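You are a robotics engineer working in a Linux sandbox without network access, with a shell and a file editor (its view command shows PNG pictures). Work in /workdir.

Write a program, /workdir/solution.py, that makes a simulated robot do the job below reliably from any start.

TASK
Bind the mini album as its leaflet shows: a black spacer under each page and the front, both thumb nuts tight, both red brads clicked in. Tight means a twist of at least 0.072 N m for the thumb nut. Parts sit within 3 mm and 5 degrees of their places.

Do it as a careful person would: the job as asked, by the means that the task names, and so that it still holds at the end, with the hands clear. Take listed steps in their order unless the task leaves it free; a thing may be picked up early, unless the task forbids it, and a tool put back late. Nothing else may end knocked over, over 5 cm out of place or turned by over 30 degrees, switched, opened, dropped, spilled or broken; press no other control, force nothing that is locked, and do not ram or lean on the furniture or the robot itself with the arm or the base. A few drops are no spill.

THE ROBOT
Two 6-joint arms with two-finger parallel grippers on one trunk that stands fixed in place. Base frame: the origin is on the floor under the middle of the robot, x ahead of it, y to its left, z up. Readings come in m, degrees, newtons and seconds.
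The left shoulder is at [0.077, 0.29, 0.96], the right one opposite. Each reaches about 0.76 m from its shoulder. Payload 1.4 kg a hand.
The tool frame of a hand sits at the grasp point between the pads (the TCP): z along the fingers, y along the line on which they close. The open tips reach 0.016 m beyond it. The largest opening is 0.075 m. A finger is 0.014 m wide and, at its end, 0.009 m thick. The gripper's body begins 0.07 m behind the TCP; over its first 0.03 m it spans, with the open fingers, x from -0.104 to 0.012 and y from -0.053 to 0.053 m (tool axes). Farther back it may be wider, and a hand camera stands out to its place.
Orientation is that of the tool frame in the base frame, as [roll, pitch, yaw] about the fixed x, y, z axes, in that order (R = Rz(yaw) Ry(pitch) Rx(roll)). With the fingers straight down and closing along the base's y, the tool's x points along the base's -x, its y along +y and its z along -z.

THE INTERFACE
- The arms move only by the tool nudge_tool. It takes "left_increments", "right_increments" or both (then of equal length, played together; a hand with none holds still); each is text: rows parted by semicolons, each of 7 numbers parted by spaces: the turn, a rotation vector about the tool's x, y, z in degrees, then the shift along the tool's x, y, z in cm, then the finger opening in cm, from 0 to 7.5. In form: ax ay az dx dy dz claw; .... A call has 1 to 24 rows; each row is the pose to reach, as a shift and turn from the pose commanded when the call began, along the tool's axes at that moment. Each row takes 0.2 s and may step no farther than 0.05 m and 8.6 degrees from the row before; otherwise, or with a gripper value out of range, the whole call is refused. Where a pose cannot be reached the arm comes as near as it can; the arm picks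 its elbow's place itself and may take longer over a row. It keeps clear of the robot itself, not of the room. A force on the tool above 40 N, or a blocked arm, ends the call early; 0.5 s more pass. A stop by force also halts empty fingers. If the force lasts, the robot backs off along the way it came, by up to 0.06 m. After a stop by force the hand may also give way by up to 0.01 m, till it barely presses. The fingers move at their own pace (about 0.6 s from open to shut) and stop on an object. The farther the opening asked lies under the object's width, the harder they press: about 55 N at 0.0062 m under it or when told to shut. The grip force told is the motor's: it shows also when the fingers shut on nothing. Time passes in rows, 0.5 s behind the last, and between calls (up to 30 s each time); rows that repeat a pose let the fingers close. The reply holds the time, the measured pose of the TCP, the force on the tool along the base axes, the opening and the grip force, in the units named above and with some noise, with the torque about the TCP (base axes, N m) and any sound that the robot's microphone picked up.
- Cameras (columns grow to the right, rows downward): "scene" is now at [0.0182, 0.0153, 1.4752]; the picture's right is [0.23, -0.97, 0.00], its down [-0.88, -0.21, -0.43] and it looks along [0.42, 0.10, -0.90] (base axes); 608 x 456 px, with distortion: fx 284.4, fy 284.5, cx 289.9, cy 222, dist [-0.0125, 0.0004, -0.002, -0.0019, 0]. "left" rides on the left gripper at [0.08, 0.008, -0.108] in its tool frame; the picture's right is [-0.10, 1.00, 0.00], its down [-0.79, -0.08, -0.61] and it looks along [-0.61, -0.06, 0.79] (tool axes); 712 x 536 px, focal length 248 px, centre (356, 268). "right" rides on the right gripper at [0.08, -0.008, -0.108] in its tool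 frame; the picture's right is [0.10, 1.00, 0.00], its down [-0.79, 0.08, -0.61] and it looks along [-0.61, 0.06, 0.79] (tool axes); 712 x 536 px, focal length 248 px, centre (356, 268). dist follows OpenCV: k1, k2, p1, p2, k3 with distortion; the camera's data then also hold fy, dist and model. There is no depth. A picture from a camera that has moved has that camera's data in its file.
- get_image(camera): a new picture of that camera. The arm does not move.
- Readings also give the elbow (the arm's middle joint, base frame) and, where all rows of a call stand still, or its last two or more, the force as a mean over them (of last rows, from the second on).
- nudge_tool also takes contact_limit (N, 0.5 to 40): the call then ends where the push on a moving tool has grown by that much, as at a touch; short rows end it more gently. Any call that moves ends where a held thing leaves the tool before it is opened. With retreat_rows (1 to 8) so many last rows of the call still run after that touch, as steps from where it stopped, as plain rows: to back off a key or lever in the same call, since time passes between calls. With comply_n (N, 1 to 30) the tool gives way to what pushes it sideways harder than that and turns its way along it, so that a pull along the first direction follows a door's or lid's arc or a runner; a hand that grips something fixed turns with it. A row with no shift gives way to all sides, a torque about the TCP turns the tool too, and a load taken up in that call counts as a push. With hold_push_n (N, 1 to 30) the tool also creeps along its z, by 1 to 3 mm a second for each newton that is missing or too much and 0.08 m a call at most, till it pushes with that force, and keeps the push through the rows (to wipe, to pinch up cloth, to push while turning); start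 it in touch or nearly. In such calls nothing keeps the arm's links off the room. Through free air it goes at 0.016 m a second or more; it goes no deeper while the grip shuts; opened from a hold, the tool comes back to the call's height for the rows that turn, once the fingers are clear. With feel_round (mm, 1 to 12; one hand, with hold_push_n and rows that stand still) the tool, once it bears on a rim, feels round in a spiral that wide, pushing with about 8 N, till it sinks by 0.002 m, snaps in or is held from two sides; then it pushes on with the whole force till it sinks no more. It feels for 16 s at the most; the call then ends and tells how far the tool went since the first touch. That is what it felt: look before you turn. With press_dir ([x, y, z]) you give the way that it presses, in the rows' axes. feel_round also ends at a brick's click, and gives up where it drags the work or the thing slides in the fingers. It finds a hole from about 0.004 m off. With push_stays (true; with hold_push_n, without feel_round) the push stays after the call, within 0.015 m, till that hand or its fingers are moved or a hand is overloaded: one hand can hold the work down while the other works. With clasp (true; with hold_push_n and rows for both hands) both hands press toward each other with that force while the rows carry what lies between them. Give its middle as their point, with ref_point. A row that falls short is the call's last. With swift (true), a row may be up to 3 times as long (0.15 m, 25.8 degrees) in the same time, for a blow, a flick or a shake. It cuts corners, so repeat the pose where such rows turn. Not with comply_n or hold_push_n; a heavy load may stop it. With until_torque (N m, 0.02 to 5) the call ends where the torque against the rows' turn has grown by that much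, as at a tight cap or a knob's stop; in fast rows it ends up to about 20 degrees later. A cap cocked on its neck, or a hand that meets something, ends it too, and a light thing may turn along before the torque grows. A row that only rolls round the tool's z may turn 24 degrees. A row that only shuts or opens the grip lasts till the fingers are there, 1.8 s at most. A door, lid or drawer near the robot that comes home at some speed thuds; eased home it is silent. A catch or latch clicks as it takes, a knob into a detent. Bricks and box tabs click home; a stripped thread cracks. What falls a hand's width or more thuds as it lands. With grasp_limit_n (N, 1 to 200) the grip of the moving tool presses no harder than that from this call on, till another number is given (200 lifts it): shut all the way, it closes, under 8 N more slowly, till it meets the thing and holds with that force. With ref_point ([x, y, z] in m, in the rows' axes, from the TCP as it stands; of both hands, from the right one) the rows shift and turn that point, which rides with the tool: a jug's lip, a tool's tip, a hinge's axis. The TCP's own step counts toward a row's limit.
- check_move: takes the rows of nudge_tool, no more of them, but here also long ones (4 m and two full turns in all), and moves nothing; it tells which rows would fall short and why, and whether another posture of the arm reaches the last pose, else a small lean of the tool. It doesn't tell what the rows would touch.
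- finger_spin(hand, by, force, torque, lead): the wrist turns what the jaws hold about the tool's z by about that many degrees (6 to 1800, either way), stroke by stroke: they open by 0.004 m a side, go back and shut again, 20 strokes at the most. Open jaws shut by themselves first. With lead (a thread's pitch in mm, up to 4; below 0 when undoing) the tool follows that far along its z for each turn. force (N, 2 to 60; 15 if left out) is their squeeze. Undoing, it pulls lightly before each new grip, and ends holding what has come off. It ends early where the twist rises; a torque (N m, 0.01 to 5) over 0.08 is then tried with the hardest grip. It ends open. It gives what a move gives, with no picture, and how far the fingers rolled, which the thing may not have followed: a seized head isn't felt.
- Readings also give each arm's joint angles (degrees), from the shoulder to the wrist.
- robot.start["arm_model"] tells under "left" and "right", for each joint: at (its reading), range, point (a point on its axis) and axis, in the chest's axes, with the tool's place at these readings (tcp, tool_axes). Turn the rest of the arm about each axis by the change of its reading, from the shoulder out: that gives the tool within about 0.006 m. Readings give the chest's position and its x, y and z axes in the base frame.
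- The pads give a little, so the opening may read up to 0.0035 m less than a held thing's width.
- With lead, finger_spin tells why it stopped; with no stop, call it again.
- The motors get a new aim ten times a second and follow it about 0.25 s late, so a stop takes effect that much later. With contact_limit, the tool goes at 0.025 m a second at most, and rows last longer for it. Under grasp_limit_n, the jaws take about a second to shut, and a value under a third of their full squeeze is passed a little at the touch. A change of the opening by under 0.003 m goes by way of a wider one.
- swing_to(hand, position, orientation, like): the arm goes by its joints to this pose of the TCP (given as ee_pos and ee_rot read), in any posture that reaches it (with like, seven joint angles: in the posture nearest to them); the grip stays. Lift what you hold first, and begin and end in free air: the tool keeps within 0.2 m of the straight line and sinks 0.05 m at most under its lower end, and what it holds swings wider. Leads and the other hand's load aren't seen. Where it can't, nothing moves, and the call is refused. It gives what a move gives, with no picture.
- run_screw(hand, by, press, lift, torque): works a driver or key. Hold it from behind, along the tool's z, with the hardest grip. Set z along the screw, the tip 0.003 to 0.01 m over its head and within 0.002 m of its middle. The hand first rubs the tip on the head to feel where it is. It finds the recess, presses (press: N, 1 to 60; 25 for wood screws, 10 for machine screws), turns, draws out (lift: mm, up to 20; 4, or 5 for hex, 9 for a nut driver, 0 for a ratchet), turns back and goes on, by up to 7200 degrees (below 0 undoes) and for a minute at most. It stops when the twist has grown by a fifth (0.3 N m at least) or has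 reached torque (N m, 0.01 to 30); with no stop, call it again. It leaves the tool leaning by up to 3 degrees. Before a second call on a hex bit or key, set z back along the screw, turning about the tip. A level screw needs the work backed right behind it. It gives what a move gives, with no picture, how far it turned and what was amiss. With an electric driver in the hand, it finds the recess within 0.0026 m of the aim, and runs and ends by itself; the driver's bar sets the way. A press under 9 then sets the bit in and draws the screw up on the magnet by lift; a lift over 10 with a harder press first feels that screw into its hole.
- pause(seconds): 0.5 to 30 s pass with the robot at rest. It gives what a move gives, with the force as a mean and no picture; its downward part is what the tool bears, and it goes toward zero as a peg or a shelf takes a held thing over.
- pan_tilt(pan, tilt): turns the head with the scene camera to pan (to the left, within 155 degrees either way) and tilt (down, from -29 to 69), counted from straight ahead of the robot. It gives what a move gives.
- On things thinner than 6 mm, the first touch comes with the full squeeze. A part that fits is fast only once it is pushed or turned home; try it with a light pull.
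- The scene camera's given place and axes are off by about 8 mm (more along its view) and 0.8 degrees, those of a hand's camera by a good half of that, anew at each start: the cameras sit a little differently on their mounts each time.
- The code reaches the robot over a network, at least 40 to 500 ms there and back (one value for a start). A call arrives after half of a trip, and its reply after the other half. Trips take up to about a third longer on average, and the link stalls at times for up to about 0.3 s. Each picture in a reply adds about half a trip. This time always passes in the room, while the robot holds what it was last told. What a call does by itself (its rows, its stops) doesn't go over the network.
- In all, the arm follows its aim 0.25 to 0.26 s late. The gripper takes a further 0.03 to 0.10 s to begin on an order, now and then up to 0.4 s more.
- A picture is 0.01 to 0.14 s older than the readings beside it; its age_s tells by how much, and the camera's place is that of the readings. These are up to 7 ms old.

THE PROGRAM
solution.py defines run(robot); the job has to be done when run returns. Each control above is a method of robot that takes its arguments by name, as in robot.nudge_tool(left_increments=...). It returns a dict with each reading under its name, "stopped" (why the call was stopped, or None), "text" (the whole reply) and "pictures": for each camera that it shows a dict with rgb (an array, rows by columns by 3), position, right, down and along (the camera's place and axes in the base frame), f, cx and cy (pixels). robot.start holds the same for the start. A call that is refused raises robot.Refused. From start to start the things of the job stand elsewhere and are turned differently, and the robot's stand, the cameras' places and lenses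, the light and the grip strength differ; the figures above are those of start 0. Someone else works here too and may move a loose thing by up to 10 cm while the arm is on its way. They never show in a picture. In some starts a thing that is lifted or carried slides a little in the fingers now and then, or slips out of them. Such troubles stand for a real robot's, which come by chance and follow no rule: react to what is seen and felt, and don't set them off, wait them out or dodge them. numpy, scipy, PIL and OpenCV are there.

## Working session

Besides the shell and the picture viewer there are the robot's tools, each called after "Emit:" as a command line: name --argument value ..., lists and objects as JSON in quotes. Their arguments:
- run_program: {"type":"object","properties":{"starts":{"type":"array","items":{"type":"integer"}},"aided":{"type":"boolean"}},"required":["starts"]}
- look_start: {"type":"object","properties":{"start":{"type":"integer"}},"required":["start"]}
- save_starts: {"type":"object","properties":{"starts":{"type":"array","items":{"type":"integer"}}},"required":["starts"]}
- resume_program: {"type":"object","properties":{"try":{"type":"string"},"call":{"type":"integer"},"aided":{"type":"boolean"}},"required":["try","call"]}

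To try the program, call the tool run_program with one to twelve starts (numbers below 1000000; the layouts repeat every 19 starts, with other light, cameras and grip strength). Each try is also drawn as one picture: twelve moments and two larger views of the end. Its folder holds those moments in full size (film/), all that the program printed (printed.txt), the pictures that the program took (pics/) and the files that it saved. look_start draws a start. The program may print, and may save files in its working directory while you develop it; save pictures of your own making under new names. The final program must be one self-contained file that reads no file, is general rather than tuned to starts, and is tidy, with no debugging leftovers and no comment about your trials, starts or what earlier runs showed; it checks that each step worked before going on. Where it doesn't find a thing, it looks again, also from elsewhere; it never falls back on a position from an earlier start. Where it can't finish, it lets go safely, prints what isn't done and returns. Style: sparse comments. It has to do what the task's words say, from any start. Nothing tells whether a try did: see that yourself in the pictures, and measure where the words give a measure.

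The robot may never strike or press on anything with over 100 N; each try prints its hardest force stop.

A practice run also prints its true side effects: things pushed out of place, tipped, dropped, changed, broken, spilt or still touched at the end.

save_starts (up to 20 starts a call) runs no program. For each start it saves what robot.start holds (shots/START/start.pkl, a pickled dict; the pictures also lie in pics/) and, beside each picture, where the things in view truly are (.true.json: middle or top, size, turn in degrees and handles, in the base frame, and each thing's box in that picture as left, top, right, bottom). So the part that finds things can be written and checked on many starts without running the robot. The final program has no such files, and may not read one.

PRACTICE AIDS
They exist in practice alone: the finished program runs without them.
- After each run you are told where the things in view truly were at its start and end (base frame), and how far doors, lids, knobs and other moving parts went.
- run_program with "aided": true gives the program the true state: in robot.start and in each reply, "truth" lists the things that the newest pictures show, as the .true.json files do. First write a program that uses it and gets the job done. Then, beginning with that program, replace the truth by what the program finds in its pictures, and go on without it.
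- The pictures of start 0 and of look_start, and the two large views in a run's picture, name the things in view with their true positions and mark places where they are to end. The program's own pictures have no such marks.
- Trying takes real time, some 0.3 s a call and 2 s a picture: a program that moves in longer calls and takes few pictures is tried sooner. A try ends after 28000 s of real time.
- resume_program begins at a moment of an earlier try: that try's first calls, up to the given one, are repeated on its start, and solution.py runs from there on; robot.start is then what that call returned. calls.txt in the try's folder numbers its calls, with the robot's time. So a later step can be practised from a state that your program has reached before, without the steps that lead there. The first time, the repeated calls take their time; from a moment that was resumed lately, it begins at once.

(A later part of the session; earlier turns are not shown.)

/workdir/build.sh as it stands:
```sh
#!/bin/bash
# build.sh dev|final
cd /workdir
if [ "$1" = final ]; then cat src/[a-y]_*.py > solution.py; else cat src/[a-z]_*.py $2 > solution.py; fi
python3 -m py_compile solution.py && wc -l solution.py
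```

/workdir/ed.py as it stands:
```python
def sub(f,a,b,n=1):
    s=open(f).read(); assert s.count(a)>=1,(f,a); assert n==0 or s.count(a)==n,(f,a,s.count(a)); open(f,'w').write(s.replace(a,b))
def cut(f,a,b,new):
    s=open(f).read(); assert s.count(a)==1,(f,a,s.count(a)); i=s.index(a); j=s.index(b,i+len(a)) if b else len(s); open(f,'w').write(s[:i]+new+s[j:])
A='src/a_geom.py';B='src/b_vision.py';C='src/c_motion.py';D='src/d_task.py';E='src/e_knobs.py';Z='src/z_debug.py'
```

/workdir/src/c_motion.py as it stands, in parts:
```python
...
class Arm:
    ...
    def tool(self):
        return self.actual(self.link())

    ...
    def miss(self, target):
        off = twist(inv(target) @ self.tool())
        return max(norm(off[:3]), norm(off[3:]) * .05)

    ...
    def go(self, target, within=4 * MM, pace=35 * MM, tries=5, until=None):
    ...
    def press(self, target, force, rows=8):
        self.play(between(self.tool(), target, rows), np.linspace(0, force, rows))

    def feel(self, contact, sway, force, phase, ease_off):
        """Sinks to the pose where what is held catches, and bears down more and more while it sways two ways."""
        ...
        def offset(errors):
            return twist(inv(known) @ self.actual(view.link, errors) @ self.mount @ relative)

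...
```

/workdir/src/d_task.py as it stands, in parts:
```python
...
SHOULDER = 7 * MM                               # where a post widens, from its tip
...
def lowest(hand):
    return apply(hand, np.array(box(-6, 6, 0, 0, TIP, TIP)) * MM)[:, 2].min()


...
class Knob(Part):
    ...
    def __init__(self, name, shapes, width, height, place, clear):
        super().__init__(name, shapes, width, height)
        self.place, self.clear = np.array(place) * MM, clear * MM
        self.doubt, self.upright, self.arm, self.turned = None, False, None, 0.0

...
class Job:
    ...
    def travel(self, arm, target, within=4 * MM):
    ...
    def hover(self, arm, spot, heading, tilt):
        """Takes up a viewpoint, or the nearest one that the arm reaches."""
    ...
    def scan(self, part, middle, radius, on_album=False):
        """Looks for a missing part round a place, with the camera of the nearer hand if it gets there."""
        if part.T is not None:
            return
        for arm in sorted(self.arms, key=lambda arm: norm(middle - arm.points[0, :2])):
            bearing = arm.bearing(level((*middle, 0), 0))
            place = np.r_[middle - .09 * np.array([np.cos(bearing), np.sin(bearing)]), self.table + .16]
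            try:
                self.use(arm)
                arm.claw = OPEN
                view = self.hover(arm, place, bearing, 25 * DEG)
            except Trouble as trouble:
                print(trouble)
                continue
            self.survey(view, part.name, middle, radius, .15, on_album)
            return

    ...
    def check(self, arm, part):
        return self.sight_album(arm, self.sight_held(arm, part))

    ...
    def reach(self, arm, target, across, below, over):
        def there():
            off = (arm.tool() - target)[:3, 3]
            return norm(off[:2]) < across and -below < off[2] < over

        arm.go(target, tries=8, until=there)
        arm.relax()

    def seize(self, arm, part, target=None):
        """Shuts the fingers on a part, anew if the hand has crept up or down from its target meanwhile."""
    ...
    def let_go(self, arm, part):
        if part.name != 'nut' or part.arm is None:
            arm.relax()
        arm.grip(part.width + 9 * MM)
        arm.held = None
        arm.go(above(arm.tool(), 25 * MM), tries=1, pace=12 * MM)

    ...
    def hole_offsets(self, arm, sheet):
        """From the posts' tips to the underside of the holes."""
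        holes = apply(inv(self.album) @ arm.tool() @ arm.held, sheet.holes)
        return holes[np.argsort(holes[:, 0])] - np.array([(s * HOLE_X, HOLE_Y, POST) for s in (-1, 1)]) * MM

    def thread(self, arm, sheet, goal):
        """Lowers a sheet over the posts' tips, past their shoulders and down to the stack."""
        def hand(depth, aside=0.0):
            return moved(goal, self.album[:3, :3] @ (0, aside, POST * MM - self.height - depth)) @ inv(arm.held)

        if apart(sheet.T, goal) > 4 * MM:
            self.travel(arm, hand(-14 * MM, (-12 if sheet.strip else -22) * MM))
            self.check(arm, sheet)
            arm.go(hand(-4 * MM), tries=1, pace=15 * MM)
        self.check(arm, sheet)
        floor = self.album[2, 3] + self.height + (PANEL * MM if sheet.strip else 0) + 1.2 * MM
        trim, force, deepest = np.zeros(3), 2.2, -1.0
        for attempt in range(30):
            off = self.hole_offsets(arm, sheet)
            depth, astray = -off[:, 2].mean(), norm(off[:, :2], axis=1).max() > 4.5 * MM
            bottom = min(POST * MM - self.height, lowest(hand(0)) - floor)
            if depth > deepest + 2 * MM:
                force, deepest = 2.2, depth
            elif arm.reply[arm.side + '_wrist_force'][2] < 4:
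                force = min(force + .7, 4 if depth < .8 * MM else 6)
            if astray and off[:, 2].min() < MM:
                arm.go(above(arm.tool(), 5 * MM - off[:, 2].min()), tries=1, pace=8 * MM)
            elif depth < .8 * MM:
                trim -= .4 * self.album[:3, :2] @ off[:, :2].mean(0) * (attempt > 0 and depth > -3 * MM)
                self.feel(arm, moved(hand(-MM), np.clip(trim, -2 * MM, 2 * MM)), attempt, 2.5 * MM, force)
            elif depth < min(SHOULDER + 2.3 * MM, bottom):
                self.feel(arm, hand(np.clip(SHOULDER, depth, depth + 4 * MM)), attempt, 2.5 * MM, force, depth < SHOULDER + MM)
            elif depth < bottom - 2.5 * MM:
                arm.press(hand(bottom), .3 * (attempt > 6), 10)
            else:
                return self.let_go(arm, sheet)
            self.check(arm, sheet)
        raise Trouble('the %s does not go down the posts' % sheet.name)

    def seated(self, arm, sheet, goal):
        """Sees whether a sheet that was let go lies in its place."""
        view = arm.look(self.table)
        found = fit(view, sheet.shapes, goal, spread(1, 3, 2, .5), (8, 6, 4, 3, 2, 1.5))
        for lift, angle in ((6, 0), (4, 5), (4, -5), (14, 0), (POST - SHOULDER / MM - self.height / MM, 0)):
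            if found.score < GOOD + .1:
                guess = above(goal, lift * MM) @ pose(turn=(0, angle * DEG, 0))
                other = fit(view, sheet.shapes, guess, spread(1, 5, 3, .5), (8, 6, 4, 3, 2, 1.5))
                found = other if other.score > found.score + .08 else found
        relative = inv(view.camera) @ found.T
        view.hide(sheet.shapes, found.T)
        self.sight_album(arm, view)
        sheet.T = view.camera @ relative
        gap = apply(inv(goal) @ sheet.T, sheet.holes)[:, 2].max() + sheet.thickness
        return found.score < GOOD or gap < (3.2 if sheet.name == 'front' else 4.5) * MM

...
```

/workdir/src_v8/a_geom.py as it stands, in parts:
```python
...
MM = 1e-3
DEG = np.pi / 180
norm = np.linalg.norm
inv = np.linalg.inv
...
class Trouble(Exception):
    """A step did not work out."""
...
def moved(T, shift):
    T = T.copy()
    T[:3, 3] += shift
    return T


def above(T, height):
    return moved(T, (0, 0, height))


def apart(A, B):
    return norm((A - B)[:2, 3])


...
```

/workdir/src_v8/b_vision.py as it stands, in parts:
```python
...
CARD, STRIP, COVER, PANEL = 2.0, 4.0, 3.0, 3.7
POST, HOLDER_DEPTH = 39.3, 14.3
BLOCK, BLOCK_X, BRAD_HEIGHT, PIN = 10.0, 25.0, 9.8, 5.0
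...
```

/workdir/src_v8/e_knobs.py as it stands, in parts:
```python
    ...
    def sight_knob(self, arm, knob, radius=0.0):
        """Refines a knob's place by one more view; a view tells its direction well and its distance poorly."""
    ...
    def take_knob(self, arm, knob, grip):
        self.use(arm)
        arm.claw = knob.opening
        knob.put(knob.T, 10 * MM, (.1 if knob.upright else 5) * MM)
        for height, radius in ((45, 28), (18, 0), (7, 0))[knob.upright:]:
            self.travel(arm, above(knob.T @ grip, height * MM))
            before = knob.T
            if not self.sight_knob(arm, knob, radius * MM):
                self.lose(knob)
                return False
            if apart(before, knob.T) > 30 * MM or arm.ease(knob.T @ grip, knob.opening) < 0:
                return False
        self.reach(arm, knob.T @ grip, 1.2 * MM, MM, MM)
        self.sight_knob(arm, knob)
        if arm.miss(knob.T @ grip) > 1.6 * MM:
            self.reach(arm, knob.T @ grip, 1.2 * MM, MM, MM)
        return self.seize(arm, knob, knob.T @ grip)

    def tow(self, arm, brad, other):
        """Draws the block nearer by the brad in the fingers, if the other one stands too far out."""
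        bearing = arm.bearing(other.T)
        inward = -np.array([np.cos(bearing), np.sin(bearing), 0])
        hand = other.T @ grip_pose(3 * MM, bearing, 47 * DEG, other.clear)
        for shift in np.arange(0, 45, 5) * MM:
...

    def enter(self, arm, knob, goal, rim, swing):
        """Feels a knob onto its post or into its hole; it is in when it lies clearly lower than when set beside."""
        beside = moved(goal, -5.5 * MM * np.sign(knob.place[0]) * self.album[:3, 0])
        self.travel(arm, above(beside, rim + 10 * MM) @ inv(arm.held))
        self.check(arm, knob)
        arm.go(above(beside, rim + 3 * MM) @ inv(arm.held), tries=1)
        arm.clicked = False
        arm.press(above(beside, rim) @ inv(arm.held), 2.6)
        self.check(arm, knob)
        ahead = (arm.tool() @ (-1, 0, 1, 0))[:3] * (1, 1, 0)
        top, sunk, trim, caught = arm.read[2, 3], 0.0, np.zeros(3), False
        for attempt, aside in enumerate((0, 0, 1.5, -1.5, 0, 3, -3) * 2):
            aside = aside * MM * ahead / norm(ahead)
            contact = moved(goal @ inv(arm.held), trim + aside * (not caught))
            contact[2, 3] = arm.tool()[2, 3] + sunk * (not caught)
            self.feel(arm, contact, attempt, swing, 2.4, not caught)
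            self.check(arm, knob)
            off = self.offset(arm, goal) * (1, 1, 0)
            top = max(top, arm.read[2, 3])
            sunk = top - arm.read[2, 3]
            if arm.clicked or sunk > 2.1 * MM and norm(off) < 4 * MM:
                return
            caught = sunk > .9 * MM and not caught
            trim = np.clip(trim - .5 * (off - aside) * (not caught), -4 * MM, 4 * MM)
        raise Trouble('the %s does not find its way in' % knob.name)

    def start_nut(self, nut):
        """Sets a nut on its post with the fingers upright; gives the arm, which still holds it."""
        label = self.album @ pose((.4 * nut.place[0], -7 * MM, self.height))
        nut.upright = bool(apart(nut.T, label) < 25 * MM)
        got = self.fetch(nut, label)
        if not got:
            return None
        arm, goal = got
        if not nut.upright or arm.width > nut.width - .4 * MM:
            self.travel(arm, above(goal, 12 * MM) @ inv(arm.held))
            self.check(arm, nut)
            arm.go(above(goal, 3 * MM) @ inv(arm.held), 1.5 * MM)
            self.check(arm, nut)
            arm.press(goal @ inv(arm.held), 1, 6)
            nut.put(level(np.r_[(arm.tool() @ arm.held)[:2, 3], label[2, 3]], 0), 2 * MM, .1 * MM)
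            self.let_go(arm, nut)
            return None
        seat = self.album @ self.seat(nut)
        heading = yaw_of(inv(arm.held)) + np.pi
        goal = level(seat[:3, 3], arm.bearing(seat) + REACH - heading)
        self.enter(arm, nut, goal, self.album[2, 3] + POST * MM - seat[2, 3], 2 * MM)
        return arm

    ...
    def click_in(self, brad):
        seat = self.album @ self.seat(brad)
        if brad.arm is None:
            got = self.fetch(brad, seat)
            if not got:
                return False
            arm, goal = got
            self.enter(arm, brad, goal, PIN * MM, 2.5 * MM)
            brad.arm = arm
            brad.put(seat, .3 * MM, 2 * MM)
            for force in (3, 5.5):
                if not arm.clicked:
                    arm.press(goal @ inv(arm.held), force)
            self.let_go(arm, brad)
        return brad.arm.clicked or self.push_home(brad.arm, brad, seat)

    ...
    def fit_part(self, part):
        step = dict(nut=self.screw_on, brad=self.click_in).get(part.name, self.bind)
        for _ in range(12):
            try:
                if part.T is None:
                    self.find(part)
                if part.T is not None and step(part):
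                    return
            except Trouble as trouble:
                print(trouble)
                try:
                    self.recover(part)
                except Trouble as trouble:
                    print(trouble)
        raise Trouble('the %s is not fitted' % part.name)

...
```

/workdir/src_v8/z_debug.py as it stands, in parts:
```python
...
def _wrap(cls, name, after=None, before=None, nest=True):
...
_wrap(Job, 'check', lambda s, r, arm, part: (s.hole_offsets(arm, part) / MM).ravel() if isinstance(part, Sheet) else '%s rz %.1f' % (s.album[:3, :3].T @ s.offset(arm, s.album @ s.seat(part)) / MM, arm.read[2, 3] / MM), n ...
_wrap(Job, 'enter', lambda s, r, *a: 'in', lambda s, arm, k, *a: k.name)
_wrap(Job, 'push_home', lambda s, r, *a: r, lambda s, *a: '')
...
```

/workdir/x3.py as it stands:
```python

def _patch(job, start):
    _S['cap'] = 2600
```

```bash
cd /workdir && cp -r src src_v9 && cat > p6.py <<'E'
from ed import *
cut(D,'    def thread(self','    def seated(','''    def thread(self, arm, sheet, goal):
        """Lowers a sheet over the posts' tips, past their shoulders and down to the stack."""
        def hand(depth, aside=(0, 0)):
            return moved(goal, self.album[:3, :3] @ (*aside, POST * MM - self.height - depth)) @ inv(arm.held)

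        if apart(sheet.T, goal) > 4 * MM:
            self.travel(arm, hand(-14 * MM, (0, (-12 if sheet.strip else -22) * MM)))
            self.check(arm, sheet)
            arm.go(hand(-4 * MM), tries=1, pace=15 * MM)
        self.check(arm, sheet)
        floor = self.album[2, 3] + self.height + (PANEL * MM if sheet.strip else 0) + 1.2 * MM
        trim, force, deepest, stalled = np.zeros(2), 2.2, -1.0, 0
        for attempt in range(36):
            off = self.hole_offsets(arm, sheet)
            depth, aside = -off[:, 2].mean(), off[:, :2].mean(0)
            on_tips = depth < .8 * MM
            bottom = min(POST * MM - self.height, lowest(hand(0)) - floor)
            stalled += 1
            if depth > deepest + 2 * MM:
                force, deepest, stalled = 2.2, depth, 0
            elif arm.reply[arm.side + '_wrist_force'][2] < 4:
                force = min(force + .7, 4 if on_tips else 6)
            yielding = aside - aside.clip(-2 * MM, 2 * MM)
            if abs(off[:, 1 - on_tips:2]).max() > 4.5 * MM and off[:, 2].min() < MM:
                arm.go(above(arm.tool(), 5 * MM - off[:, 2].min()), tries=1, pace=8 * MM)
                deepest = -1.0
            elif on_tips:
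                along = np.array([(0, 0, 0, -2.5, 0, 2.5)[stalled % 6] * MM, 0])
                trim = np.clip(trim - .4 * aside * (attempt > 0 and depth > -3 * MM and stalled % 6 in (0, 1, 2, 3, 5)), -2 * MM, 2 * MM)
                self.feel(arm, hand(-MM, trim + along), attempt, 2.5 * MM, force)
            elif stalled > 4 and depth > min(bottom - 4 * MM, SHOULDER + 6 * MM):
                break
            elif depth < min(SHOULDER + 2.3 * MM, bottom):
                contact = hand(np.clip(SHOULDER, depth, depth + 4 * MM), yielding)
                self.feel(arm, contact, attempt, 2.5 * MM, force, depth < SHOULDER + MM)
            elif depth < bottom - 2.5 * MM:
                arm.press(hand(bottom, yielding), force - 2.2, 10)
            else:
                break
            self.check(arm, sheet)
        else:
            raise Trouble('the %s does not go down the posts' % sheet.name)
        self.let_go(arm, sheet)

''')
sub(D,'''                along = np.array([(0, 0, 0, -2.5, 0, 2.5)[stalled % 6] * MM, 0])
                trim = np.clip(trim - .4 * aside * (attempt > 0 and depth > -3 * MM and stalled % 6 in (0, 1, 2, 3, 5)), -2 * MM, 2 * MM)
                self.feel(arm, hand(-MM, trim + along), attempt, 2.5 * MM, force)
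''','''                trim = np.clip(trim - .4 * (aside - along) * (attempt > 0 and depth > -3 * MM), -2 * MM, 2 * MM)
                along = np.array([(0, 0, 0, -2.5, 0, 2.5)[stalled % 6] * MM, 0])
                self.feel(arm, hand(-MM, trim + along), attempt, 2.5 * MM, force)
''')
sub(D,'''        trim, force, deepest, stalled = np.zeros(2), 2.2, -1.0, 0
''','''        trim, along = np.zeros((2, 2))
        force, deepest, stalled = 2.2, -1.0, 0
''')
sub(D,"if abs(off[:, 1 - on_tips:2]).max() > 4.5 * MM and off[:, 2].min() < MM:","if abs(off[:, :2] * (on_tips, 1)).max() > 4.5 * MM and off[:, 2].min() < MM:")
# scan viewpoints
sub(D,'''            place = np.r_[middle - .09 * np.array([np.cos(bearing), np.sin(bearing)]), self.table + .16]
''','''            room = np.clip((norm(middle - arm.points[0, :2]) - .26) / .09, -.5, 1)
            place = np.r_[middle - .09 * room * np.array([np.cos(bearing), np.sin(bearing)]), self.table + .16]
''')
sub(D,"view = self.hover(arm, place, bearing, 25 * DEG)","view = self.hover(arm, place, bearing, 25 * DEG * max(room, 0))")
sub(D,"self.doubt, self.upright, self.arm, self.turned = None, False, None, 0.0","self.doubt, self.upright, self.arm = None, False, None\n        self.turned, self.misses = 0.0, 0")
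sub(E,'''        self.sight_knob(arm, knob)
        if arm.miss(knob.T @ grip) > 1.6 * MM:
            self.reach(arm, knob.T @ grip, 1.2 * MM, MM, MM)
        return self.seize(arm, knob, knob.T @ grip)
''','''        self.sight_knob(arm, knob)
        if not knob.upright:
            ray = (arm.tool() @ arm.mount - knob.T)[:3, 3]
            knob.T = moved(knob.T, (0, 6, -4, 10)[knob.misses % 4] * MM * ray / norm(ray))
        if arm.miss(knob.T @ grip) > 1.6 * MM:
            self.reach(arm, knob.T @ grip, 1.2 * MM, MM, MM)
        got = self.seize(arm, knob, knob.T @ grip)
        knob.misses += not got
        return got
''')
cut(E,'    def enter(self','    def start_nut(','''    def enter(self, arm, knob, goal, rim, swing):
        """Feels a knob onto its post or into its hole; it is in when it lies clearly lower than when set beside."""
        beside = moved(goal, -5.5 * MM * np.sign(knob.place[0]) * self.album[:3, 0])
        self.travel(arm, above(beside, rim + 10 * MM) @ inv(arm.held))
        self.check(arm, knob)
        arm.go(above(beside, rim + 3 * MM) @ inv(arm.held), tries=1)
        arm.clicked = False
        arm.press(above(beside, rim) @ inv(arm.held), 2.6)
        self.check(arm, knob)
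        ahead = (arm.tool() @ (-1, 0, 1, 0))[:3] * (1, 1, 0)
        top, sunk, trim = arm.read[2, 3], 0.0, np.zeros(3)
        for attempt, aside in enumerate((0, 0, 1.5, -1.5, 0, 3, -3, 1.5, 0, -1.5, 4.5, -4.5)):
            aside = (aside + 1.2 * (not knob.upright)) * MM * ahead / norm(ahead)
            contact = moved(goal @ inv(arm.held), trim + aside)
            contact[2, 3] = arm.tool()[2, 3] + sunk
            self.feel(arm, contact, attempt, swing, 2.4)
            for least in (.8 * MM, 1.5 * MM, 1):
                self.check(arm, knob)
                off = self.offset(arm, goal) * (1, 1, 0)
                top = max(top, arm.read[2, 3])
                sunk = top - arm.read[2, 3]
                if arm.clicked or sunk > 2.1 * MM and norm(off) < 5 * MM:
                    return True
                if sunk < least:
                    break
                self.feel(arm, above(arm.tool(), -.5 * MM), attempt, .4 * swing, 3.5, False)
            trim = np.clip(trim - .5 * (off - aside), -4 * MM, 4 * MM)
        arm.go(above(arm.tool(), 10 * MM), tries=1, pace=8 * MM)
        return False

    def set_in(self, arm, knob, goal, rim, swing):
        if not any(self.enter(arm, knob, goal, rim, swing) for _ in range(3)):
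            raise Trouble('the %s does not find its way in' % knob.name)

''')
sub(E,"self.enter(arm, nut, goal, self.album","self.set_in(arm, nut, goal, self.album")
sub(E,"self.enter(arm, brad, goal, PIN","self.set_in(arm, brad, goal, PIN")
sub(E,"        for _ in range(12):\n            try:","        for _ in range(14):\n            try:")
sub(Z,"_wrap(Job, 'enter', lambda s, r, *a: 'in',","_wrap(Job, 'enter', lambda s, r, *a: 'in' if r else 'NOT IN',")
E
python3 p6.py && python3 lint.py; ./build.sh dev x3.py
```

```text
unused globals ['_time']
unknown attrs {'seen', 'score'}
unused methods {'__getattr__'} unused attrs set()
1844 solution.py
```

```bash
cd /workdir && sed -i 's/for least in (.8 \* MM, 1.5 \* MM, 1):/for least in (.8 * MM, 1.5 * MM, np.inf):/' src/e_knobs.py && ./build.sh dev x3.py
```

```text
1844 solution.py
```

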